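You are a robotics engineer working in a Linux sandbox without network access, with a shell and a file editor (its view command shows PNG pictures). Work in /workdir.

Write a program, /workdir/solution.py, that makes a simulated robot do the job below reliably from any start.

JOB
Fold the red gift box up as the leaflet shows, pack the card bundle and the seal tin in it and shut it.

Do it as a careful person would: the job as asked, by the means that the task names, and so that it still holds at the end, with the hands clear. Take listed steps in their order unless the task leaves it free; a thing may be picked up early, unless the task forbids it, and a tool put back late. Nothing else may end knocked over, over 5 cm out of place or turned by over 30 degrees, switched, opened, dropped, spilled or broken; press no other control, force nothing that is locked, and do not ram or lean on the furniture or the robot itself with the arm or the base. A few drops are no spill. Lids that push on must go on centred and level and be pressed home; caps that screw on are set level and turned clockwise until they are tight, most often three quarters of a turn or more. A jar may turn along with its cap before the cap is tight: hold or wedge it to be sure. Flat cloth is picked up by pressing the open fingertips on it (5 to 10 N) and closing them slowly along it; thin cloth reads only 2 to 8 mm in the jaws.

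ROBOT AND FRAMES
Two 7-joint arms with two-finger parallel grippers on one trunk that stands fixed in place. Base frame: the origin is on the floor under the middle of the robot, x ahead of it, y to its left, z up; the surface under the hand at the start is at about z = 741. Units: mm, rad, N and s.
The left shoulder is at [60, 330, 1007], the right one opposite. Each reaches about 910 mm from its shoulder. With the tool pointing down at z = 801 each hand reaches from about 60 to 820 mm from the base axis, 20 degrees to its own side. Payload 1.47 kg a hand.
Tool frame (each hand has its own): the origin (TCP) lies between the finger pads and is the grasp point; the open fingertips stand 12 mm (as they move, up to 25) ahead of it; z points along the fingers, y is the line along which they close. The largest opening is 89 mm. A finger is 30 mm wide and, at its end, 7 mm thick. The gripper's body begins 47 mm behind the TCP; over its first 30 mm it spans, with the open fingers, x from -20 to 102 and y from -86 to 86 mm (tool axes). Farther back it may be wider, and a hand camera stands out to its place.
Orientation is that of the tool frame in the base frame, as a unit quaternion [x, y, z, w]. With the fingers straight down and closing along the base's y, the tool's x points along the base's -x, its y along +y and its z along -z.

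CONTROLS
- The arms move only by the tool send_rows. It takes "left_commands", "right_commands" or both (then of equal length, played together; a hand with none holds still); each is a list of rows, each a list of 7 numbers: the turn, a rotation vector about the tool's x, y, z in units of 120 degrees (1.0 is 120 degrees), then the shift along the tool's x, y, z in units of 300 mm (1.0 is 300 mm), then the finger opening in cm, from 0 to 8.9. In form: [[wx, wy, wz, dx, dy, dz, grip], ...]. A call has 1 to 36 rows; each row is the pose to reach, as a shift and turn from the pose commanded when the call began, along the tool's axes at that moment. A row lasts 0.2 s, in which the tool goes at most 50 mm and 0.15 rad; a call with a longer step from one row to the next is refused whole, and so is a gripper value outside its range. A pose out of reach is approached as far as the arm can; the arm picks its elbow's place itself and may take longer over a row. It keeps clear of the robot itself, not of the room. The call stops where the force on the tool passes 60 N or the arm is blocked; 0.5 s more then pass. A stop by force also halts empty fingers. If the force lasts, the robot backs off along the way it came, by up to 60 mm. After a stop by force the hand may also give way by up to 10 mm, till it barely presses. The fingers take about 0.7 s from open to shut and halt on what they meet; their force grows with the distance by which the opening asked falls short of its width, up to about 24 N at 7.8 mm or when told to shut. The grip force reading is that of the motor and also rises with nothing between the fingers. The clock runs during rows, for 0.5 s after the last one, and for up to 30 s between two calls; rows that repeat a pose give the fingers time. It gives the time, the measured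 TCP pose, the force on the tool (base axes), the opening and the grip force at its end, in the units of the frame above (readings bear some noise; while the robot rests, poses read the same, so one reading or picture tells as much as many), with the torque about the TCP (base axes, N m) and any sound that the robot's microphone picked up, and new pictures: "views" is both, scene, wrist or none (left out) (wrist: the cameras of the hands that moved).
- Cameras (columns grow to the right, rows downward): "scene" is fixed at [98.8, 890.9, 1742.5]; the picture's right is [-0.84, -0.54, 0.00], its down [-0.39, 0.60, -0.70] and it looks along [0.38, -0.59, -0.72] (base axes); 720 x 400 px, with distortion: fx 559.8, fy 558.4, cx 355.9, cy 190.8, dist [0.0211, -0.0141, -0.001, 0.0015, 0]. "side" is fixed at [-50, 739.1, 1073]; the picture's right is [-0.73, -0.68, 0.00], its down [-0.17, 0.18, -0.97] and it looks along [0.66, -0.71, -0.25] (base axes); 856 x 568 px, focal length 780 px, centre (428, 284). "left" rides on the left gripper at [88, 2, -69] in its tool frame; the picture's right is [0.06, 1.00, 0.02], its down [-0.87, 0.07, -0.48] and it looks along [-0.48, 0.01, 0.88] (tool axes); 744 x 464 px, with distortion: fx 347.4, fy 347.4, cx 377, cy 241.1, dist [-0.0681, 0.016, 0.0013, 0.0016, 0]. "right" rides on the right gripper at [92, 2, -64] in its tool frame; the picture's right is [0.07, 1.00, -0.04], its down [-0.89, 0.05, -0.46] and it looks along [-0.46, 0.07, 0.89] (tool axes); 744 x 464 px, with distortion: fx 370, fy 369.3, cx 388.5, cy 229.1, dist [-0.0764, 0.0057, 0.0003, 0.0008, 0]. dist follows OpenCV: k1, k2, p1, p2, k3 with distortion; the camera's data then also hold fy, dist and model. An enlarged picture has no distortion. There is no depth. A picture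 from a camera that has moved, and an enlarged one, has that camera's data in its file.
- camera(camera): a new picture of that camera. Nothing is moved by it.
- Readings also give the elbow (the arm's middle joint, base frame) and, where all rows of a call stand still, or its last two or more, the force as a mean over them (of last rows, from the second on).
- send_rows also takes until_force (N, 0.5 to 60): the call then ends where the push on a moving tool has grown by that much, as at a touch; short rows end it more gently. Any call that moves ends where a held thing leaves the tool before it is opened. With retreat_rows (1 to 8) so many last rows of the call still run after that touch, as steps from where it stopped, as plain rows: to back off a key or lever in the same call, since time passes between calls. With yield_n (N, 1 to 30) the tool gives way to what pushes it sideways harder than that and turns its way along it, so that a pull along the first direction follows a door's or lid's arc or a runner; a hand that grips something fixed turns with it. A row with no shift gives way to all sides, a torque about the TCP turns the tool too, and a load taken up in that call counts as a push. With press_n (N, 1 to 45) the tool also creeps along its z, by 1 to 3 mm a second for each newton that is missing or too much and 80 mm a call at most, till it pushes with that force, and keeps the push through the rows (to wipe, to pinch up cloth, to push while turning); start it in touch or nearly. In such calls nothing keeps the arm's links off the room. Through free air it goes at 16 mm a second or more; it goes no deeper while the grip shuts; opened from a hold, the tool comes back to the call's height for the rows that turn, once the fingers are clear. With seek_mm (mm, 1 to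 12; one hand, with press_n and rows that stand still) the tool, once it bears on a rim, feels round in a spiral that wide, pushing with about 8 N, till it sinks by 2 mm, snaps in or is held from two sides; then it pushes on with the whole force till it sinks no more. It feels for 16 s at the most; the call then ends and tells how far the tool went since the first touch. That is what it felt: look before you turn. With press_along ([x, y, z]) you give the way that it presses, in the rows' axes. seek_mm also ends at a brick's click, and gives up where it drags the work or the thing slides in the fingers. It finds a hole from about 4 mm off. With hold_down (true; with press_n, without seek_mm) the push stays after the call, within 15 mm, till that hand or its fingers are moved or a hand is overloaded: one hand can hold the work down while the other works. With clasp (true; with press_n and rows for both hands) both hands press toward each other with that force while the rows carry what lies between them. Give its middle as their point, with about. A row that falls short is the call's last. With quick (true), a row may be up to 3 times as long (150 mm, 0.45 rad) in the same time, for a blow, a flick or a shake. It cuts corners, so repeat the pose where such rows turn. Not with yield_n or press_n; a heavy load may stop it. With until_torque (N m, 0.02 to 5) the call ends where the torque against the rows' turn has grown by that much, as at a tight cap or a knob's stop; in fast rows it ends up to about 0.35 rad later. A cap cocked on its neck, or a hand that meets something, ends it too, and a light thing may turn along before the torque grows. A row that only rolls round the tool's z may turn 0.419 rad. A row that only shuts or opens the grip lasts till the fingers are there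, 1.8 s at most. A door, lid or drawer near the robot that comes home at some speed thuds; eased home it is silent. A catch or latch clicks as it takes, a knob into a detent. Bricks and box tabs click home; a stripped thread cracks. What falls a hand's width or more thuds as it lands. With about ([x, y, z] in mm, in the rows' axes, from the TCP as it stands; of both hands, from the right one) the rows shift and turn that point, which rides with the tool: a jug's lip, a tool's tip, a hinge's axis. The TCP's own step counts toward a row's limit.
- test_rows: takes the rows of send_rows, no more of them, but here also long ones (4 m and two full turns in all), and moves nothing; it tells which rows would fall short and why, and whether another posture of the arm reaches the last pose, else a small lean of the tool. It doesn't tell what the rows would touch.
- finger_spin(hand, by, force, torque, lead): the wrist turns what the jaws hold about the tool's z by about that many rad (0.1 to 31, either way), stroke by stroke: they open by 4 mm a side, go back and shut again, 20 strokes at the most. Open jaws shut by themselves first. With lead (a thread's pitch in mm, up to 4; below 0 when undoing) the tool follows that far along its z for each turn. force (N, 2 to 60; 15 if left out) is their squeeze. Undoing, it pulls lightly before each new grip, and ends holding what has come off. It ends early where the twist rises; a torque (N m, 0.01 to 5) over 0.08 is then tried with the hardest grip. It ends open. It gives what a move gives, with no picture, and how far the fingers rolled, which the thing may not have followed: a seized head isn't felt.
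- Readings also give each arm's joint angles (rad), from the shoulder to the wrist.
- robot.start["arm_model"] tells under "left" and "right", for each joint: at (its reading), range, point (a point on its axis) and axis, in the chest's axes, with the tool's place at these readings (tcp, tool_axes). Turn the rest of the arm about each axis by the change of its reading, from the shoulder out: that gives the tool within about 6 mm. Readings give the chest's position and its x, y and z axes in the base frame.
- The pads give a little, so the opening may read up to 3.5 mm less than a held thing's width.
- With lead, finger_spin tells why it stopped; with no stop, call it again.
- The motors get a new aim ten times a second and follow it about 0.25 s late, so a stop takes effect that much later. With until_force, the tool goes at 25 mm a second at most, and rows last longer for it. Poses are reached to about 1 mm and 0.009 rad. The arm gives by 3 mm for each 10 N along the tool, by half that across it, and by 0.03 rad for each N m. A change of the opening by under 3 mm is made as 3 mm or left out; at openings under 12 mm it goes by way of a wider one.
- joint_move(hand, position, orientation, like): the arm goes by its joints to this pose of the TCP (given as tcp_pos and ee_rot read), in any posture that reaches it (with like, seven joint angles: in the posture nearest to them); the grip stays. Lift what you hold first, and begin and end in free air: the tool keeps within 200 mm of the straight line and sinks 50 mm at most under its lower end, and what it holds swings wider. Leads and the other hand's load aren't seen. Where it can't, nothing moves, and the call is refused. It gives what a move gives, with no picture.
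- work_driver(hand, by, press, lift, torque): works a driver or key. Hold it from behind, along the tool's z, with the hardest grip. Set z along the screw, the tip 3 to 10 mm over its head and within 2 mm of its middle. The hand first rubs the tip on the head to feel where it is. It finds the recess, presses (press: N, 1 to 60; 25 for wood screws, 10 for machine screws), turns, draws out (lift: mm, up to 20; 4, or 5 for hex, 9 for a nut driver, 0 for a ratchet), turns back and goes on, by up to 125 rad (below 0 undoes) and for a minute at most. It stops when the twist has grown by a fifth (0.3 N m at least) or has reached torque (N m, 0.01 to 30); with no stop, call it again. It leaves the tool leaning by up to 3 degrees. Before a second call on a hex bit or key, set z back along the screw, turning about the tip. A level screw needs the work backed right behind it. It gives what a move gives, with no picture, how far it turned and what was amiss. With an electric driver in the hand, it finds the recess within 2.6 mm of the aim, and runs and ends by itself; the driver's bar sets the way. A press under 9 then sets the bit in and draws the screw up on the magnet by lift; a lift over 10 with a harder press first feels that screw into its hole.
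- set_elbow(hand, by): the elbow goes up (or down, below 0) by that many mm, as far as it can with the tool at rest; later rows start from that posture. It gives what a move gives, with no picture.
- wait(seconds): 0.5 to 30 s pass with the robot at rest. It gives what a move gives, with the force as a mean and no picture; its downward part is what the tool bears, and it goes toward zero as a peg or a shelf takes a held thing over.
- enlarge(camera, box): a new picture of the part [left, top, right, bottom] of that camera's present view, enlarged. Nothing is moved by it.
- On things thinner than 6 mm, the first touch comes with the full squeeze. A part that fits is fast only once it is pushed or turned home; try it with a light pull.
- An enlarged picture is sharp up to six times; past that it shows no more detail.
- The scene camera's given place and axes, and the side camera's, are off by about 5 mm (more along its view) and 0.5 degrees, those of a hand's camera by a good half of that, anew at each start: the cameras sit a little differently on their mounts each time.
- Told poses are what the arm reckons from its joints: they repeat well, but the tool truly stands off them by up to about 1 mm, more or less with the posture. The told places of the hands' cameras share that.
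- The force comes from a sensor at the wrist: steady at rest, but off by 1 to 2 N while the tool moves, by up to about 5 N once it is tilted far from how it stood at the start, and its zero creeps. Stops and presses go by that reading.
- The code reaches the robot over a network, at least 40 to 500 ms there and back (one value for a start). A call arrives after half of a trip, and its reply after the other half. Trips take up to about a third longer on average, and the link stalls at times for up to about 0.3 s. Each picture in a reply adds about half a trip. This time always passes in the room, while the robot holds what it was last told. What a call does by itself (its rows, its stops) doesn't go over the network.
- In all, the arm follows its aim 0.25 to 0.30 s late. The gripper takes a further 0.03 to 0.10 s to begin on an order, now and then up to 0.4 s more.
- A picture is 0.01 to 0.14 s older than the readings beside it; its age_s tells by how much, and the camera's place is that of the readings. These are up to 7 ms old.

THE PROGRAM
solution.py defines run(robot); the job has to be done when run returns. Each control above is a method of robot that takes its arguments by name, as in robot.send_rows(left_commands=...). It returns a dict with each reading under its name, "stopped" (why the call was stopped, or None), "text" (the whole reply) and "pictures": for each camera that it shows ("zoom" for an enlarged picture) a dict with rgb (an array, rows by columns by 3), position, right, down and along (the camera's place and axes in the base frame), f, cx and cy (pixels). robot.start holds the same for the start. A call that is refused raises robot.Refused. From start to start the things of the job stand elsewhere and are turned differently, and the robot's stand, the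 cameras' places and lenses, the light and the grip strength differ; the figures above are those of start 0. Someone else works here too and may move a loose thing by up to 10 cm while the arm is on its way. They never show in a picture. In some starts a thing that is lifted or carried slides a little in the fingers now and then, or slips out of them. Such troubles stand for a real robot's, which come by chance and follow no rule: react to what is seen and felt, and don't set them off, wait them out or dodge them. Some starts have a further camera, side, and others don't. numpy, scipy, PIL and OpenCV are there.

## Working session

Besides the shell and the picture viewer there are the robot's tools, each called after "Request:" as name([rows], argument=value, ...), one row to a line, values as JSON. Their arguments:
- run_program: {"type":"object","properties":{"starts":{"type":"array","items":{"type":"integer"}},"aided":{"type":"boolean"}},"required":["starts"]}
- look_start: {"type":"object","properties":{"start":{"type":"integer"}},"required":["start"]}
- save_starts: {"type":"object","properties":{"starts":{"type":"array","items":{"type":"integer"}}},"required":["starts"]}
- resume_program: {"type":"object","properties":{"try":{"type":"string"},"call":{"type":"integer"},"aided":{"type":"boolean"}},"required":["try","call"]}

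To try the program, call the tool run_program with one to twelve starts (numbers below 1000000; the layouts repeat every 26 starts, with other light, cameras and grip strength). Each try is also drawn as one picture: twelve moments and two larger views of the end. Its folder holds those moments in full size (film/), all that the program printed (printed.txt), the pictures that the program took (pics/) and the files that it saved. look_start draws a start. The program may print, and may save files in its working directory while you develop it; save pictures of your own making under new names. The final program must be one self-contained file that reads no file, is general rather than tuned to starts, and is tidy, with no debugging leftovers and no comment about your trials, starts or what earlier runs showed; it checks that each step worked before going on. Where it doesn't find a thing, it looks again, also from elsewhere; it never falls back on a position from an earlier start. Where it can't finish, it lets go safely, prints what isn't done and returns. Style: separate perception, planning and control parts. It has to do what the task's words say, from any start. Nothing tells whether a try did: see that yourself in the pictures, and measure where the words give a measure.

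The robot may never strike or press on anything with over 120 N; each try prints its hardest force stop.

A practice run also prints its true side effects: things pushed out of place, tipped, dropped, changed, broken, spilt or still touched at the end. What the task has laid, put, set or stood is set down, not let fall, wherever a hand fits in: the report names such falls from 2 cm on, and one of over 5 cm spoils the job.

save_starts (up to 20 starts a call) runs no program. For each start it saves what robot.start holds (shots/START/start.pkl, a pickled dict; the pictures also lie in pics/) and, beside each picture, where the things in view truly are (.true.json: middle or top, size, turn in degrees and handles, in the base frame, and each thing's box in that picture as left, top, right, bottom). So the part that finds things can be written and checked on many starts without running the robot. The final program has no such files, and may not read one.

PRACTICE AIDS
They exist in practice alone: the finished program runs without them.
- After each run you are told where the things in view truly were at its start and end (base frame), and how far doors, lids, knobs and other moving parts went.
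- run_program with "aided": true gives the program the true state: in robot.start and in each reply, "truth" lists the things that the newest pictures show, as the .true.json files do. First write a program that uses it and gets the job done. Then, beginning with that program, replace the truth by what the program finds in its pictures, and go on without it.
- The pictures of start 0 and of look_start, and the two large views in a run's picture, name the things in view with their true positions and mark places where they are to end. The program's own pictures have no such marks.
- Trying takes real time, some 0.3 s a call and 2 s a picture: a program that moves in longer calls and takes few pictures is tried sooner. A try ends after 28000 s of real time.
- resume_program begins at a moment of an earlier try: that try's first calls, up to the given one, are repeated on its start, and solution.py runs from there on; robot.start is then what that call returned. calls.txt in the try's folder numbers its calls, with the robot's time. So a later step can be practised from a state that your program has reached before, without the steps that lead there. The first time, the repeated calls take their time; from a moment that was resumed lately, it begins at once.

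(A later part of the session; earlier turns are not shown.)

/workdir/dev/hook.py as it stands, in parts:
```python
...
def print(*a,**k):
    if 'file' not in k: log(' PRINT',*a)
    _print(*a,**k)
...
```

Request:
run_program(starts=[263], aided=true)

```text
start 263: the program ran to its end; ended at 685 s after 302 calls; force stops 0; side effects: gift box on the floor; mini cards on the floor; picture: runs/082_start263/film.png
truly, at the start (base frame, mm): red gift box middle [579.0, 40.0, 735.0], turned -118.0 degrees; card bundle middle [646.0, 281.0, 741.0], turned 129.0 degrees; red gift box inside top [581.0, 40.0, 736.0], turned -118.0 degrees; seal tin middle [593.0, -235.0, 742.0], turned -80.0 degrees; red gift box inner wall middle [450.0, 110.0, 735.0], turned to -0.0 degrees (shut 90.0, open 0.0); red gift box right side middle [530.0, -51.0, 735.0], turned to -0.0 degrees (shut 90.0, open 0.0); red gift box wall top middle [474.0, 97.0, 735.0], turned to -0.0 degrees (shut 90.0, open 0.0); red gift box right front ear middle [450.0, -8.0, 735.0], turned to -0.0 degrees (shut 90.0, open 0.0); red gift box left front ear middle [549.0, 175.0, 735.0], turned to -0.0 degrees (shut 90.0, open 0.0); red gift box front wall middle [499.0, 84.0, 735.0], turned to -0.0 degrees (shut 90.0, open 0.0); red gift box right back ear middle [609.0, -94.0, 735.0], turned to 0.0 degrees (shut 90.0, open 0.0); red gift box left side middle [628.0, 132.0, 735.0], turned to -0.0 degrees (shut 90.0, open 0.0); red gift box right lid wing middle [692.0, -126.0, 735.0], turned to 0.0 degrees (shut 90.0, open 0.0); red gift box back wall middle [659.0, -3.0, 735.0], turned to -0.0 degrees (shut 90.0, open 0.0); red gift box lid middle [734.0, -43.0, 735.0],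 turned to -0.0 degrees (shut 90.0, open 0.0); red gift box left back ear middle [708.0, 89.0, 735.0], turned to 0.0 degrees (shut 90.0, open 0.0)
truly, at the end (base frame, mm): red gift box middle [432.0, 22.0, -5.0], turned 142.0 degrees; card bundle middle [488.0, -150.0, 1.0], turned -167.0 degrees; red gift box inside top [431.0, 20.0, -4.0], turned 142.0 degrees; seal tin middle [436.0, -12.0, 5.0], turned 19.0 degrees
truly, parts that move: red gift box inner wall turns from 90 (shut) to 0 (open) degrees: -0 at the start, -0 to 108.2 on the way, 87.5 at the end; red gift box right side turns from 90 (shut) to 0 (open) degrees: -0 at the start, -0 to 144.6 on the way, 90.1 at the end; red gift box wall top turns from 90 (shut) to 0 (open) degrees: -0 at the start, -0 to 98.3 on the way, 91.7 at the end; red gift box right front ear turns from 90 (shut) to 0 (open) degrees: -0 at the start, -23.9 to 157.1 on the way, 89.6 at the end; red gift box left front ear turns from 90 (shut) to 0 (open) degrees: -0 at the start, -24.2 to 157.4 on the way, 89.6 at the end; red gift box front wall turns from 90 (shut) to 0 (open) degrees: -0 at the start, -0 to 90.7 on the way, 89.4 at the end; red gift box right back ear turns from 90 (shut) to 0 (open) degrees: 0 at the start, -23.8 to 159.1 on the way, 93.5 at the end; red gift box left side turns from 90 (shut) to 0 (open) degrees: -0 at the start, -0 to 144.8 on the way, 89.5 at the end
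Shutting the lid: the lid is caught
END False shutting the lid
```

```bash
cd /workdir && grep -E "dims|^ bring" runs/082*/log.txt; grep -B1 -A60 '^== 18' runs/082*/log.txt | cut -c1-170; python -c "
import glob;print(eval(open(glob.glob('/workdir/runs/082*/state18.txt')[0]).read())['rest'])"
```

```text
  dims [157.6 130.9  50.3 732.3] [157.0, 130.0, 3.0] [733.0, 736.0]
 bring 570 0
 bring 399 0
 S 271 share 0.97 box[444.7   2.2  -0.7] err[-0.3  0.2  0.3]
== 18 shutting the lid call 271 t 609.4 real 811
  . 273 shut+8 r[-113.6    0.2   31.1] F[ 0.1  0.1 -0.2] w76 l[120.1 120.4 224.9] F[-0.3  0.   0.1] w0
  . 275 bring_lid_over+10 r[-69.7   0.1  62.7] F[-0.3 -0.3  0.2] w76 l[226.6  -0.1 109.6] F[0.2 0.1 0.2] w0
  > 276 bring_lid_over+11 r[-71.9  -0.2  48.9] F[-1.4  0.8  8.6] w77
  # 278 box[444.7   2.2  -0.7] err[-0.3  0.2  0.3] tilt2 l=5
  > 279 push+1 l[  4.    0.4 118.1] F[1.6 0.2 0.6] w0
  # 280 box[444.7   2.2  -0.7] err[-0.3  0.2  0.3] tilt6 bw=90 l=42
  ~ 281 stopped in row 4 (right hand): the held thing left the tool
  > 282 bring_lid_over+13 r[-91.1   0.6  36.9] F[-17.5  -5.2  17.7] w79
  # 283 box[444.7   2.2  -0.7] err[7.7 0.2 0.3] tilt28 l=30 lf=66
  ! 284 stopped in row 5 (left hand): the force on the tool changed by as much as was asked; the commanded pose now lies on the row's line, as far along as th
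  > 284 push+1 l[ -2.3  -0.  110.9] F[0.1 0.4 1.2] w0
  # 285 box[444.7   2.2  -0.7] err[12.7 -1.8  0.3] tilt28 l=34 lf=54 lbe=93 rbe=94
  ~ 286 stopped in row 3 (right hand): the held thing left the tool
  ! 287 heard: thud
  . 288 shut+15 r[  57.6 -189.8  234.9] F[0.5 0.  0.2] w0 l[119.8 120.3 225.1] F[ 0.   0.  -0.1] w0
  # 289 box[444.7   2.2  -0.7] err[ 12.7 -19.8 127.3]
 PRINT Shutting the lid: the lid is caught
  . 290 survey+4 l[149.9  74.1 224.6] F[-0.2  0.1 -0.1] w0 r[150.  -75.5 223.6] F[-0.3  0.2 -0.3] w0
  . 293 survey+4 l[-40.6  74.4 225.1] F[ 0.3  0.3 -0.2] w0 r[-40.  -73.3 226.1] F[0.1 0.  0.1] w0
  . 296 survey+4 l[189.9  73.9 225.1] F[0.1 0.  0. ] w0 r[190.3 -74.7 224. ] F[-0.4  0.  -0.2] w0
  . 299 survey+4 l[ 60.   74.  225.1] F[-0.3 -0.2  0.4] w0 r[ 59.9 -73.  225.8] F[0.3 0.3 0.1] w0
 EXC Failure('the box is not to be seen as expected')
  # 302 box[444.7   2.2  -0.7] err[ 12.7 -19.8 127.3]
END False shutting the lid t 680.3 real 911
{'table_front': 393.58711828172386, 'table_back': 852.6482585446352, 'lane': 0.0}
```

View /tmp/a.png

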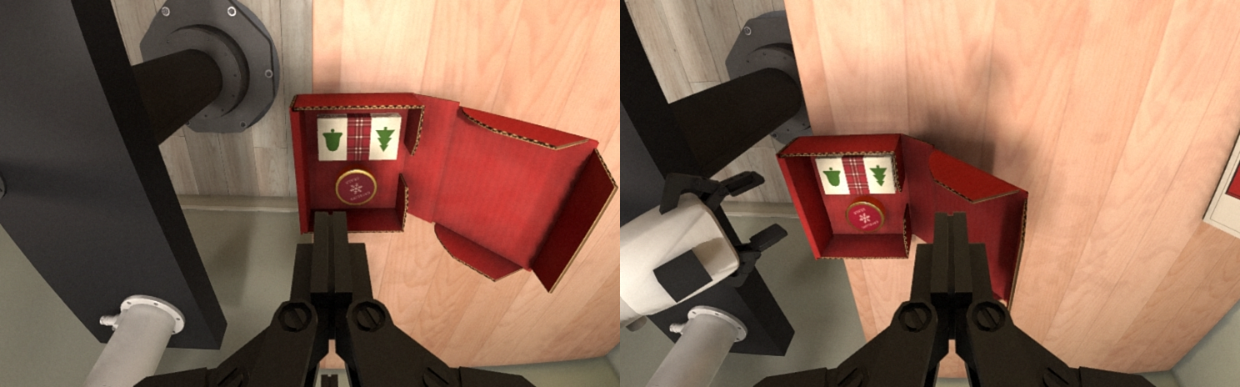

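```bash
cd /workdir && wc -l src/*.py && cat src/e_job.py
```

```text
  160 src/a_common.py
  301 src/b_vision.py
  293 src/c_plan.py
  172 src/d_control.py
  625 src/e_job.py
 1551 total
# ---------------------------------------------------------------------------- the job

ITEMS = ('card bundle', 'seal tin')
OVERVIEW_HEIGHT = ROUGH_TABLE_HEIGHT + 280
GRASP_DEPTH = 13
TUCK_GAP = 14
TRIES = 5

# place gives the x at which the carton has to be; creases are the angles that the action should leave.
Step = namedtuple('Step', 'name action done place creases lookout', defaults=(None, {}, 150))


class Job:
    """The leaflet's steps, the packing and the shutting; each is checked, and tried again if need be."""

    def __init__(self, robot):
        self.robot, self.arms = robot, Arms(robot)
        self.mounts = {hand: np.zeros(6) for hand in HANDS}
        self.carton = None
        self.items = {}
        self.table_front = self.table_back = self.lane = None
        self.taken_at = {}
        self.front_curled = self.lid_tried = False

    def plan(self, hand):
        return Planner(self.carton, hand)

    @property
    def near_hand(self):
        return 'left' if self.carton.y > 0 else 'right'

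    # Looking

    def look(self, hand, middle):
        view = View({**self.arms.reply, **self.robot.camera(camera=hand)}, hand)
        view.mount(self.mounts[hand])
        view.learn_colours(middle)
        return view

    def look_from(self, paths, middle):
        self.arms.travel(paths)
        return [self.look(hand, middle) for hand in paths]

    def way_up(self, hand, height=None):
        """Off whatever the hand presses on, and straight up till it is clear of the carton."""
        pose = self.arms.at_rest(hand)
        if height is None:
            height = self.carton.edge_points()[:, 2].max() + 20
        rise = max(0, height + tip_length(pose.opening) - pose.position[2])
        return [pose, shifted(pose, Z * min(rise, 6)), shifted(pose, Z * rise)]

    def survey(self, expected, lookout):
        """Lifts both hands and measures the carton, with the creases that have just been worked."""
        carton = self.carton = self.carton.but(expected)
        for x in (lookout, -40, 190, 60):
            views = self.look_from({hand: self.way_up(hand) + [self.plan(hand).lookout(x)] for hand in HANDS},
                                   carton.origin)
            found = track(carton, views, expected)
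            if found:
                self.carton = found
                return
        raise Failure('the box is not to be seen as expected')

    def confirm_place(self, hand):
        """Fails if the carton has been moved since the last survey."""
        seen = fit_area(self.carton, [self.look(hand, self.carton.origin)], dict(x=16, y=16, yaw=6), 2)
        if np.linalg.norm(seen.origin - self.carton.origin) > 9 or abs(seen.yaw - self.carton.yaw) > 4:
            raise Failure('the box has moved')

    def overview(self, x, y, heading):
        return self.look_from({hand: [upright(hand, (x, SIGN[hand] * y, OVERVIEW_HEIGHT), heading, 89)]
                               for hand in HANDS}, np.array([500, 0, ROUGH_TABLE_HEIGHT]))

    def measure_blank(self, offset):
        """Finds the blank, the items and the cameras' mounting errors from four sides; feels for the table."""
        arms = self.arms
        arms.travel({hand: self.way_up(hand, OVERVIEW_HEIGHT) for hand in HANDS})
        for hand in filter(arms.is_wound, HANDS):
            arms.take_usual_posture(hand, upright(hand, (450, SIGN[hand] * 190, OVERVIEW_HEIGHT + 40), 0, 89))
        views = self.overview(380 + offset, 110, 0)
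        item_views = self.overview(480 + offset, 200, 90)
        views += self.overview(590, 130 + offset, 180)
        carton = find_blank(views)
        if not carton:
            raise Failure('no flat blank is to be seen')
        views += self.overview(np.clip(carton.x + 50, 400, 580), 80, 270)
        spreads = dict(x=30, y=30, yaw=10, W=15, D=10, H=5)
        self.carton, share = fit_edges(carton, views, dict(spreads, z=15), self.mounts)
        if share < .7:
            raise Failure('the views of the blank disagree')
        self.feel_table()
        self.carton, _ = fit_edges(self.carton, views, spreads, self.mounts)
        xs = self.carton.edge_points()[:, 0]
        self.table_front, self.table_back = xs.min(), xs.max()
        for name, view in product(ITEMS, item_views + views[:4]):
            view.mount(self.mounts[view.hand])
            middle = np.array([self.carton.x, SIGN[view.hand] * 230, self.carton.z + ITEM_HEIGHT])
            best = self.items[name].score if name in self.items else 0
            item = find_item(name, view, middle, 220) if best < .85 else None
            if item and item.score > best:
                self.items[name] = item
        self.lane = free_lane(self.carton, self.items.values())
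        self.survey({}, 150)

    def feel_table(self):
        arms, hand = self.arms, self.near_hand
        touch = upright(hand, self.carton.origin + Z * CARD, 270, 0)
        aside = shifted(arms.aim[OTHER[hand]], -SIGN[hand] * Y * 90)
        arms.travel({hand: [shifted(touch, Z * 100), shifted(touch, Z * 12)], OTHER[hand]: [aside]})
        height = arms.feel(hand, touch, 12)
        if height is None:
            raise Failure('the table is not where it is seen')
        self.carton['z'] += height
        self.confirm_place(OTHER[hand])

    # Placing the carton

    def flat_place(self):
        """The x at which the blank lies wholly on the part of the table that it has shown to be free."""
        carton = self.carton
        front = carton.D / 2 + 2 * carton.H + RIM
        back = carton.D / 2 + carton.H + carton.lid_length + carton.flap
        return max(self.table_front + 3 + front, min(430, self.table_back - back))

    def lid_place(self):
        """The x at which the tuck flap is within reach; the light tray may overhang for that."""
        plan = Planner(self.carton.but(dict(x=0, y=abs(self.lane), yaw=0)), 'left')
        x, y, _ = plan.beside(plan.tuck(), self.carton.flap + 8, 0).position
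        farthest = SHOULDER[0] + np.sqrt(EASY_REACH ** 2 - (SHOULDER[1] - y) ** 2) - x
        return np.clip(farthest, self.table_front - 60 + plan.d, self.packing_place())

    def packing_place(self):
        return max(np.clip(self.last_place(), 435, 445), self.last_place() - 55)

    def last_place(self):
        return self.table_front + 25 + self.carton.D / 2

    def is_astray(self, x):
        return abs(self.carton.x - x) > 12 or abs(self.carton.y - self.lane) > 12 or abs(self.carton.yaw) > 6.5

    def bring_to(self, x):
        goal = self.carton.but(dict(x=x, y=self.lane, yaw=0))
        if self.carton['inner wall']:
            self.pinch_tray('left', 25)
            self.carton = goal
            self.arms.move({'left': [self.plan('left').pinch(25.5, 0)]}, step=10)
            self.release_tray('left')
        else:
            self.slide_blank(goal)

    def slide_blank(self, goal):
        """Two fingertips, just off the table, guide the blank by the edges of its inner wall."""
        carton, arms = self.carton, self.arms
        shift, swing = goal.origin - carton.origin, np.clip(wrap(-carton.yaw), -70, 70)
        stages = [carton.moved(shift * u).but({'yaw': carton.yaw + swing * u}) for u in (0, *np.linspace(0, 1, 12))]

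        def guiding(hand):
            floor = np.clip(arms.measured(hand).position[2] - self.plan(hand).by_inner_wall(0, 0).position[2], -1, 1)
            plans = [Planner(stage, hand) for stage in stages]
            return [arms.pushing(hand, plan.by_inner_wall(0, floor), plan.way(Y * -2.5)) for plan in plans]

        arms.travel({hand: [self.plan(hand).by_inner_wall(6, 110)] for hand in HANDS})
        self.confirm_place('left')
        arms.travel({hand: [self.plan(hand).by_inner_wall(6, 6)] for hand in HANDS})
        arms.move({hand: [self.plan(hand).by_inner_wall(6, -1)] for hand in HANDS}, step=3)
        arms.move({hand: guiding(hand) for hand in HANDS}, step=5)
        self.carton = stages[-1]
        arms.move({hand: [self.plan(hand).by_inner_wall(4, 1)] for hand in HANDS}, step=3)

    def pinch_tray(self, hand, z):
        arms, plan = self.arms, self.plan(hand)
        arms.travel({hand: [arms.aim[hand], plan.pinch(190, 30), plan.pinch(plan.h + 15, 30)],
                     OTHER[hand]: [self.plan(OTHER[hand]).lookout(140)]})
        self.confirm_place(OTHER[hand])
        arms.move({hand: [plan.pinch(z, 30)] * 2 + [plan.pinch(z, 0)] * 2}, step=25)
        if not 5 < arms.measured(hand).opening < 14:
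            raise Failure('the front wall is not between the fingers')

    def release_tray(self, hand):
        pose = self.arms.at_rest(hand)
        self.arms.move({hand: [pose] + [pose._replace(opening=30)] * 3 + [self.plan(hand).pinch(100, 30)]})

    # Folding

    def hold(self, hand, force, *place):
        """Pins a flat panel to the table, after a last look from the other hand."""
        arms, pose = self.arms, self.plan(hand).hold(*place)
        arms.travel({hand: [shifted(pose, Z * 150), shifted(pose, Z * 70)]})
        self.confirm_place(OTHER[hand])
        arms.travel({hand: [shifted(pose, Z * 8)]}, step=25)
        arms.move({hand: [pose, arms.pushing(hand, pose, -Z * force)]}, step=3)

    def prise(self, hand, flap, top, push):
        """Raises a flap off the table by the friction of a fingertip that is pressed on its edge."""
        arms = self.arms

        def bearing(angle, force, out=0, down=0):
            plan = Planner(self.carton.moved(Z * floor), hand)
            way = plan.edge_normal(flap, angle)
            return arms.pushing(hand, shifted(plan.on_edge(flap, angle), way * out), -way * force - Z * down)

        floor, outward = 0, self.plan(hand).edge_normal(flap, 0)
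        start = shifted(self.plan(hand).on_edge(flap, 0), outward * 8)
        arms.travel({hand: [shifted(start, Z * z) for z in (110, 60, 30)]})
        if arms.move({hand: [shifted(start, Z * 6)]}, step=5, until_force=6):
            self.survey({}, 150)
            for name in ITEMS:
                self.locate(name)
            self.make_room()
            raise Failure('something lay in the way of the fingers')
        for force in push + np.array([0, 2.5, 5]):
            arms.travel({hand: [shifted(start, Z * 4)]}, step=20)
            arms.move({hand: [bearing(0, 0, 5, 2), bearing(0, 0, 0, 2), bearing(0, force, 0, 2)]}, step=2.5)
            miss = arms.measured(hand).position - self.plan(hand).on_edge(flap, 0).position
            if arms.force(hand) @ outward < force / 4 or miss[2] > 2.7:
                raise Failure('the edge is not where it is seen')
            self.carton, floor = self.carton.moved(outward * (miss @ outward)), min(miss[2], 1)
            arms.move({hand: [bearing(top * u ** 1.5, force) for u in (0, *np.linspace(0, 1, top // 4))]})
            held = arms.force(hand) @ self.plan(hand).edge_normal(flap, top) > 1.8
            arms.move({hand: [bearing(.8 * top, force), bearing(.6 * top, .6 * force), bearing(.5 * top, 0),
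                              bearing(.5 * top, 0, 10)]}, step=15)
            if held:
                return
        raise Failure('the edge slips off the fingertip')

    def crease(self, hand, paths, seconds):
        """Holds a panel bent well past its angle for a while, since card springs back."""
        there, back = paths
        self.arms.move({hand: there})
        self.arms.wait(seconds)
        self.arms.move({hand: back})

    def fold_flap(self, hand, name, flap, angle, seconds):
        if self.carton[name] < 22:
            self.prise(hand, flap, 60, 15)
        else:
            self.arms.travel({hand: [self.plan(hand).beside(flap, flap.length + 7, 80)]})
        self.crease(hand, self.plan(hand).fold(flap, angle), seconds)

    def fold_side(self, hand):
        self.hold(OTHER[hand], 32, 0)
        self.fold_flap(hand, f'{hand} side', self.plan(hand).side(), 150, 8)

    def fold_ear(self, hand, end):
        self.hold(OTHER[hand], 14, -end * 8)
        self.crease(hand, self.plan(hand).ear(end, 157), 2)

    def lift_front(self):
        hand = self.near_hand
        self.hold(OTHER[hand], 38, 40 - self.carton.D / 2, 30)
        self.prise(hand, self.plan(hand).whole_front(), 80, 12)

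    def roll_front(self):
        """One hand rolls the inner wall over the ears; the other takes it down, till both straddle it."""
        arms, hand, other = self.arms, self.near_hand, OTHER[self.near_hand]
        plan, helper = self.plan(hand), self.plan(other)
        self.hold(hand, 20, plan.d - 15)
        roll, onward = helper.stand_front_up() if self.front_curled else helper.roll()
        arms.travel({other: [shifted(roll[0], Z * z) for z in (110, 70, 0)]})
        arms.move({other: roll})
        if arms.force(other)[2] < 1.2 and not self.front_curled:
            raise Failure('the front wall slipped off the fingers')
        arms.travel({hand: self.way_up(hand, self.carton.z + plan.h + 35)
                     + [shifted(plan.dip(0), Z * z) for z in (35, 35, 16)]})
        self.front_curled = True
        try:
            arms.move({hand: [plan.dip(a) for a in range(0, 66, 5)], other: onward}, step=5)
            arms.move({other: self.way_up(other, self.carton.z + plan.h + 22) + helper.straddle(plan.h + 14)}, step=15)
            arms.move({hand: plan.straddle(.42 * plan.h + 3)}, step=15)
            self.lock_front(hand, other)
        except Failure:
            self.free_front()
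            raise

    def free_front(self):
        """A wall that is not locked springs open, and would wedge between fingers that leave it no room."""
        for hand in HANDS:
            pose = self.arms.measured(hand)
            if pose.opening > 5:
                height = pose.position[2] - tip_length(pose.opening) - self.carton.z
                self.arms.move({hand: self.plan(hand).unstraddle(65, height)})
            else:
                self.arms.move({hand: self.way_up(hand, self.carton.z + 2 * self.carton.H + 20)})
        self.carton = self.carton.but({'front wall': 60, 'wall top': 45, 'inner wall': 75})

    def lock_front(self, hand, other):
        """The inner wall is squeezed upright; eased again under a push on the rim, its two tabs click home."""
        arms, plan, helper = self.arms, self.plan(hand), self.plan(other)
        rim, clicks = helper.on_rim(), arms.clicks
        arms.move({hand: plan.squeeze(), other: helper.squeeze()})
        if not 6 < arms.measured(hand).opening < 14:
            raise Failure('the front wall is not between the fingers')
        arms.travel({other: helper.unstraddle(25) + [shifted(rim, Z * z) for z in (20, 20, 20, 10)]})
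        arms.move({other: [rim, arms.pushing(other, rim, -Z * 22)]}, step=3)
        for again in range(TRIES):
            if again:
                arms.move({other: [arms.pushing(other, rim, -Z * (34 - 4 * again))]}, step=3)
                arms.move({hand: [plan.astride(6, RIM / 2, RIM / 2)] * 5})
< truncated lines 306-341 >
... a load on the pinched wall draws it up a little."""
        arms, plan = self.arms, self.plan(hand)
        rim = shifted(plan.pinch(plan.h + CARD, 0), plan.way(X * 2))
        arms.travel({hand: [shifted(rim, Z * z) for z in (25, 25, 25, 8)]})
        arms.move({hand: [rim] + [arms.pushing(hand, rim, -Z * 22)] * 4 + [rim]}, step=3)

    def lay_lid_back(self):
        """Lays the lid on the table again, which backs it while its wings and flap are folded."""
        arms, hand = self.arms, self.near_hand
        plan = self.plan(hand)
        self.hold(OTHER[hand], 12, -10)
        arms.move({hand: [plan.on_open_lid(a) for a in (70, *np.linspace(55, 0, 12))]})
        self.crease(hand, ([arms.pushing(hand, plan.on_open_lid(0), -Z * 15)],
                           [plan.on_open_lid(a) for a in (0, 5, 10, 15, 25)]), 4)

    def fold_wing(self, hand):
        flap = self.plan(hand).wing()
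        self.hold(OTHER[hand], 32, flap.crease[0])
        self.fold_flap(hand, f'{hand} lid wing', flap, 155, 4)

    def fold_tuck(self):
        """Creases the tuck flap only lightly: its spring is what holds the lid shut."""
        hand = self.near_hand
        flap = self.plan(hand).tuck()
        self.arms.travel({hand: [self.plan(hand).lookout(270)]})
        self.hold(OTHER[hand], 34, flap.crease[0] - 93, 5, -8)
        self.fold_flap(hand, 'lid flap', flap, 108, .5)

    # Handling the items

    def seek(self, hand, name):
        """Looks for an item where it was last seen, and then all over the work area."""
        z = self.carton.z + ITEM_HEIGHT
        places = [self.items.pop(name).top] if name in self.items else []
        places += [np.array([x, SIGN[hand] * y, z]) for y in (230, 40) for x in (420, 580)]
        for heading, place in product((180, 270), places):
            tip = place + turn(Z, SIGN[hand] * heading) @ X * -25 + Z * 235
            tip[0] = min(tip[0], 660)
            view, = self.look_from({hand: self.way_up(hand) + [upright(hand, tip, heading, 89)]}, place)
            item = find_item(name, view, place, 170)
            if item:
                self.items[name] = item
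                return item
        raise Failure(f'the {name} is not to be seen')

    def locate(self, name):
        """Seeks an item with the hand on its side of the carton, and gives both."""
        side = self.items[name].top[1] - self.carton.y if name in self.items else self.berth(name)[1]
        hand, other = HANDS if side > 0 else HANDS[::-1]
        self.arms.travel({other: [self.plan(other).aside()]})
        return hand, self.seek(hand, name)

    def pick(self, name):
        """Takes an item by its sides, and gives the hand that holds it."""
        arms, (hand, item) = self.arms, self.locate(name)
        others = [footprint(thing) for thing in self.items.values() if thing.name != name]
        heading, opening = choose_grasp(hand, item, np.vstack([self.carton.edge_points(), *others]))
        view, = self.look_from({hand: [upright(hand, item.top + Z * z, heading, 89) for z in (170, 90)]}, item.top)
        close = find_item(name, view, item.top, 12, .55)
        if not close or np.linalg.norm(close.top - item.top) > 8:
            raise Failure(f'the {name} has moved')
        grasp = upright(hand, close.top - Z * GRASP_DEPTH, heading, close.width)._replace(opening=opening)
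        arms.travel({hand: [shifted(grasp, Z * z) for z in (60, 60, 25)]}, step=20)
        if arms.move({hand: [grasp]}, step=5, until_force=5):
            raise Failure(f'the fingers do not get round the {name}')
        arms.move({hand: [grasp._replace(opening=close.width - 15)]})
        if not arms.is_holding(hand) or arms.measured(hand).opening > close.width + 9:
            raise Failure(f'the {name} is not between the fingers')
        self.taken_at = {hand: arms.aim[hand]}
        return hand

    def set_down(self, hand, name, down):
        """Lowers a carried item by touch, lets go, and looks where it lies."""
        arms = self.arms
        if arms.is_holding(hand):
            arms.move({hand: [shifted(down, -Z * 4)]}, step=5, until_force=3)
        if not arms.is_holding(hand):
            raise Failure(f'the {name} slipped from the fingers')
        pose = arms.measured(hand)
        if pose.position[2] > down.position[2] + 12:
            raise Failure(f'the {name} does not go down into its place')
        self.taken_at = {}
        loose = pose._replace(opening=pose.opening + 7)
        arms.move({hand: [loose] * 3 + [shifted(loose, Z * (self.carton.H + 9))]}, step=25)
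        top = down.position + Z * (GRASP_DEPTH - tip_length(pose.opening))
        self.items[name] = self.items[name]._replace(top=top)
        self.seek(hand, name)

    def intruders(self):
        return [name for name, item in self.items.items() if way_out_of_lane(self.carton, self.lane, item, -5)]

    def make_room(self):
        """Sets items further aside that lie in the way of the folding."""
        for name in self.intruders():
            hand = self.pick(name)
            grip = self.arms.aim[hand]
            down = shifted(grip, Y * way_out_of_lane(self.carton, self.lane, self.items[name], 20))
            self.arms.travel({hand: [shifted(pose, Z * 10) for pose in (grip, down)]}, step=20)
            self.set_down(hand, name, down)

    def berth(self, name):
        """Where an item goes in the carton: clear of where the wings and the tuck flap come down."""
        w = self.carton.W / 2
        return np.array([4, w - 47 if name == 'card bundle' else -34, CARD])

    def pack(self, name):
        arms, carton = self.arms, self.carton
        hand = self.pick(name)
        grip, spot = arms.aim[hand], carton.to_base(self.berth(name))
        heading = (180 if name == 'card bundle' else 270) + SIGN[hand] * carton.yaw
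        width, lift = arms.measured(hand).opening, Z * (carton.H + 9)
        down = upright(hand, spot + Z * (ITEM_HEIGHT - GRASP_DEPTH), heading, width)._replace(opening=grip.opening)
        clear_of_lid = shifted(down, self.plan(hand).way(Y * 115))
        way = grip, grip._replace(axes=down.axes), clear_of_lid, down
        arms.travel({hand: [shifted(pose, lift) for pose in way]}, step=25)
        self.confirm_place(OTHER[hand])
        self.set_down(hand, name, down)

    def is_packed(self, name):
        """The item lies within the walls, clear of the lid's flaps and of the other item's berth."""
        if name not in self.items:
            return False
        w, d = self.carton.W / 2, self.carton.D / 2
        x, y, _ = self.carton.from_base(footprint(self.items[name])).T
        least = -9 if name == 'card bundle' else 7 - w
        return RIM + 5 - d < x.min() and x.max() < d and least < y.min() and y.max() < w - 7

    def settle_items(self):
        """A failed try at shutting may shake the items into the tuck flap's way; a tilt slides them back."""
        for angle in (36, 42, None):
            for name in ITEMS:
                self.locate(name)
            if all(map(self.is_packed, ITEMS)):
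                return
            if not angle:
                raise Failure('the items lie in the way of the flaps')
            self.pinch_tray('left', 25)
            self.arms.travel({'right': [self.plan('right').aside()]})
            path = [self.plan('left').tilt_tray(25, a) for a in np.linspace(0, angle, 14)]
            self.crease('left', (path, path[::-1]), 1)
            self.release_tray('left')
            self.survey({}, -30)

    # Shutting

    def shut(self):
        """One hand brings the lid over while the other steadies the box and then tucks the flap in."""
        arms, hand, other = self.arms, 'left', 'right'
        if self.lid_tried and self.carton['back wall'] + self.carton['lid'] < 90:
            self.settle_items()
        helper, beside = self.plan(other), self.plan(hand).at((120, 120, 225))
        round_about = [helper.aside(), helper.aside(-270),
                       helper.before_front(-50, 140), helper.before_front(-35, helper.h - 10)]
        arms.travel({other: round_about, hand: [beside]})
        try:
            self.confirm_place(hand)
            self.lid_tried = True
            self.bring_lid_over(hand, other)
            self.tuck_in(hand, other)
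        finally:
            arms.travel({other: round_about[::-1], hand: [self.way_up(hand, self.carton.z + 200)[-1], beside]})

    def bring_lid_over(self, hand, other):
        """The rim is held down at first, as the push that bends the lid's crease could tip the box."""
        arms, plan, helper = self.arms, self.plan(hand), self.plan(other)
        approach, up, over = plan.raise_lid(plan.lid_angle(TUCK_GAP))
        rim = helper.on_front_edge(10)

        def push(path):
            if arms.move({hand: path}, until_force=14):
                raise Failure('the lid is caught')

        arms.travel({other: [helper.before_front(-25, plan.h + 25), shifted(rim, Z * 12)], hand: approach}, step=30)
        arms.move({other: [rim, arms.pushing(other, rim, -Z * 12)]}, step=3)
        push(up)
        arms.move({other: [shifted(helper.on_front_edge(lap), Z * 2) for lap in (10, -16)]
                   + [helper.before_front(x, plan.h - 10) for x in (-13, -3)]}, step=5)
        push(over)

    def tuck_in(self, hand, other):
        arms, plan, helper = self.arms, self.plan(hand), self.plan(other)
        ajar, entered = plan.lid_angle(TUCK_GAP), plan.lid_angle(-7)
        level = plan.h - 10

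        def bearing(angle):
            return arms.pushing(hand, plan.across_lid(angle), -Z * 7)

        arms.move({hand: [bearing(ajar)]})
        arms.move({other: [helper.before_front(-40, level), helper.before_front(-40, plan.h + 60)]
                   + [helper.on_tuck(ajar, a) for a in np.linspace(25, 178 - ajar, 10)]})
        angles = np.linspace(ajar, plan.lid_angle(-3), 5)
        arms.move({hand: [bearing(a) for a in (*angles, entered)], other: [helper.on_tuck(a, 178 - a) for a in angles]})
        arms.move({other: [helper.before_front(-25, plan.h + 18), helper.before_front(-25, level),
                           helper.before_front(-5, level)]})
        arms.move({hand: [bearing(a) for a in np.linspace(entered, 91, 8)]})
        arms.wait(4)
        arms.move({hand: [shifted(plan.across_lid(91), Z * z) for z in (0, 3, 6, 10, 40)]})
        onward = max(0, self.last_place() - self.carton.x)
        arms.move({other: [helper.before_front(onward - 5, level - 10)]}, step=8)
        self.carton = self.carton.moved(X * onward)

    # The whole

    def mend_postures(self):
        arms = self.arms
        for hand in filter(arms.is_flipped, HANDS):
            aim = arms.aim[hand]
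            near = aim._replace(position=np.array([440, SIGN[hand] * 170, aim.position[2] + 30]))
            arms.travel({hand: [near]})
            arms.take_usual_posture(hand, near)
            arms.travel({hand: [aim]})

    def let_go(self):
        """Sets down what a hand carries where it was taken, and opens fingers that hold something."""
        arms, taken_at, self.taken_at = self.arms, self.taken_at, {}
        for hand in filter(arms.is_holding, HANDS):
            if hand in taken_at:
                up = self.way_up(hand, self.carton.z + self.carton.H + 18)
                rise = up[-1].position[2] - taken_at[hand].position[2]
                arms.move({hand: up + [shifted(taken_at[hand], Z * rise)]}, step=25)
                arms.move({hand: [taken_at[hand]]}, step=5, until_force=4)
            pose = arms.measured(hand)
            arms.move({hand: [pose._replace(opening=pose.opening + 10)] * 3})

    def steps(self):
        def fold(name, action, place, angle, least, lookout=150, **more):
            return Step(f'the {name}', action, lambda: self.carton[name] > least, place, {name: angle, **more}, lookout)

        def ears(end, way):
            return [fold(f'{hand} {end} ear', partial(self.fold_ear, hand, way), self.flat_place, 85, 55)
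                    for hand in HANDS]

        w = self.carton.W / 2
        return [
            Step('making room', self.make_room, lambda: not self.intruders()),
            *[fold(f'{hand} side', partial(self.fold_side, hand), self.flat_place, 85, 70) for hand in HANDS],
            *ears('front', -1),
            fold('front wall', self.lift_front, self.flat_place, 35, 20),
            Step('the inner wall', self.roll_front,
                 lambda: self.carton['inner wall'] and self.carton['front wall'] > 78,
                 creases={'front wall': 90, 'wall top': 90, 'inner wall': 90}),
            *ears('back', 1),
            fold('back wall', partial(self.raise_back, w - 4.5 + self.carton.flap, 96), None, 40, 22, -30, lid=5),
            Step('laying the lid back', self.lay_lid_back, lambda: self.carton['back wall'] + self.carton['lid'] < 20,
                 self.packing_place, {'back wall': 10, 'lid': 0}, -30),
            *[fold(f'{hand} lid wing', partial(self.fold_wing, hand), self.lid_place, 88, 75, -10) for hand in HANDS],
            fold('lid flap', self.fold_tuck, self.lid_place, 52, 38, 250),
            fold('back wall', partial(self.raise_back, w - 3, 100), None, 40, 28, -30, lid=5),
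            *[Step(f'packing the {name}', partial(self.pack, name), partial(self.is_packed, name),
                   self.packing_place, lookout=-30) for name in ITEMS],
            Step('shutting the lid', self.shut, lambda: min(self.carton['lid'], self.carton['back wall']) > 78,
                 self.packing_place, {'back wall': 90, 'lid': 90, 'lid flap': 90})]

    def find_work(self):
        for offset in (0, 50, 25):
            try:
                return self.measure_blank(offset)
            except Failure as failure:
                print(f'Looking again: {failure}')
        raise Failure('the blank is not found')

    def carry_out(self, step):
        for _ in range(TRIES):
            if step.done():
                return
            expected = {name: self.carton[name] for name in step.creases}
            try:
                self.mend_postures()
                if step.place and self.is_astray(step.place()):
                    self.bring_to(step.place())
                else:
                    step.action()
                    expected = step.creases
            except Failure as failure:
                print(f'{step.name.capitalize()}: {failure}')
                self.let_go()
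            self.survey(expected, step.lookout)
        if not step.done():
            raise Failure(f'{step.name} does not succeed')


def run(robot):
    job, undone = Job(robot), ['folding', 'packing', 'shutting']
    try:
        job.find_work()
        steps = job.steps()
        for i, step in enumerate(steps):
            undone = [later.name for later in steps[i:]]
            job.carry_out(step)
        print('The box is folded, packed and shut.')
    except Failure as failure:
        print(f'Stopped, as {failure}. Not done: {", ".join(undone)}.')
```

```bash
cd /workdir && sed -n 300,345p src/e_job.py && tail -12 src/e_job.py
```

```text
            with suppress(Failure):  # A jolt may end this firm push; the clicks tell whether it was enough.
                arms.move({other: [arms.pushing(other, rim, -Z * 43)] * 6}, step=3)
            if arms.clicks >= clicks + 2:
                break
        else:
            raise Failure('the tabs are not heard to click home')
        arms.move({other: [rim, shifted(rim, Z * 8), helper.astride(plan.h + 25, 0, 0)]}, step=15)
        arms.move({hand: plan.unstraddle(25)})

    def raise_back(self, edge, angle):
        """Lifts the tray, sets it down with the lid on the other hand's fingers, and swings the lid up."""
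        arms, hand, other = self.arms, 'left', 'right'
        self.pinch_tray(hand, 14)
        start = self.plan(hand)
        self.carton = self.carton.but(dict(x=self.packing_place(), y=self.lane, yaw=0))
        plan, helper = self.plan(hand), self.plan(other)
        self.taken_at = {hand: plan.pinch(14, 0)}
        arms.move({hand: [start.pinch(15, 0), start.pinch(45, 0), plan.pinch(72, 0)]}, step=12)
        if not arms.is_holding(hand):
            raise Failure('the box slipped from the fingers')
        arms.travel({other: [helper.scoop(edge, 70, 40), helper.scoop(edge, 40, 28),
                             helper.scoop(edge, 21, 28), helper.scoop(edge, 21)]})
        arms.move({hand: [plan.pinch(12, 0)]}, step=5, until_force=10)
        self.taken_at = {}
        if not arms.is_holding(hand):
            arms.move({other: [helper.scoop(edge, 21, 28)]}, step=10)
            raise Failure('the box slipped from the fingers')
        self.crease(other, ([helper.scoop(edge, a) for a in np.linspace(21, angle, 14)],
                            [helper.scoop(edge, a) for a in np.linspace(angle, 30, 8)]
                            + [helper.scoop(edge, 30, 28), shifted(helper.scoop(edge, 50, 30), Z * 60)]), 1.5)
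        self.release_tray(hand)
        self.press_rim(hand)

    def press_rim(self, hand):
        """Seats the inner wall again, as a load on the pinched wall draws it up a little."""
        arms, plan = self.arms, self.plan(hand)
        rim = shifted(plan.pinch(plan.h + CARD, 0), plan.way(X * 2))
        arms.travel({hand: [shifted(rim, Z * z) for z in (25, 25, 25, 8)]})
        arms.move({hand: [rim] + [arms.pushing(hand, rim, -Z * 22)] * 4 + [rim]}, step=3)

    def lay_lid_back(self):
        """Lays the lid on the table again, which backs it while its wings and flap are folded."""
        arms, hand = self.arms, self.near_hand
        plan = self.plan(hand)
        self.hold(OTHER[hand], 12, -10)
        arms.move({hand: [plan.on_open_lid(a) for a in (70, *np.linspace(55, 0, 12))]})

def run(robot):
    job, undone = Job(robot), ['folding', 'packing', 'shutting']
    try:
        job.find_work()
        steps = job.steps()
        for i, step in enumerate(steps):
            undone = [later.name for later in steps[i:]]
            job.carry_out(step)
        print('The box is folded, packed and shut.')
    except Failure as failure:
        print(f'Stopped, as {failure}. Not done: {", ".join(undone)}.')
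```

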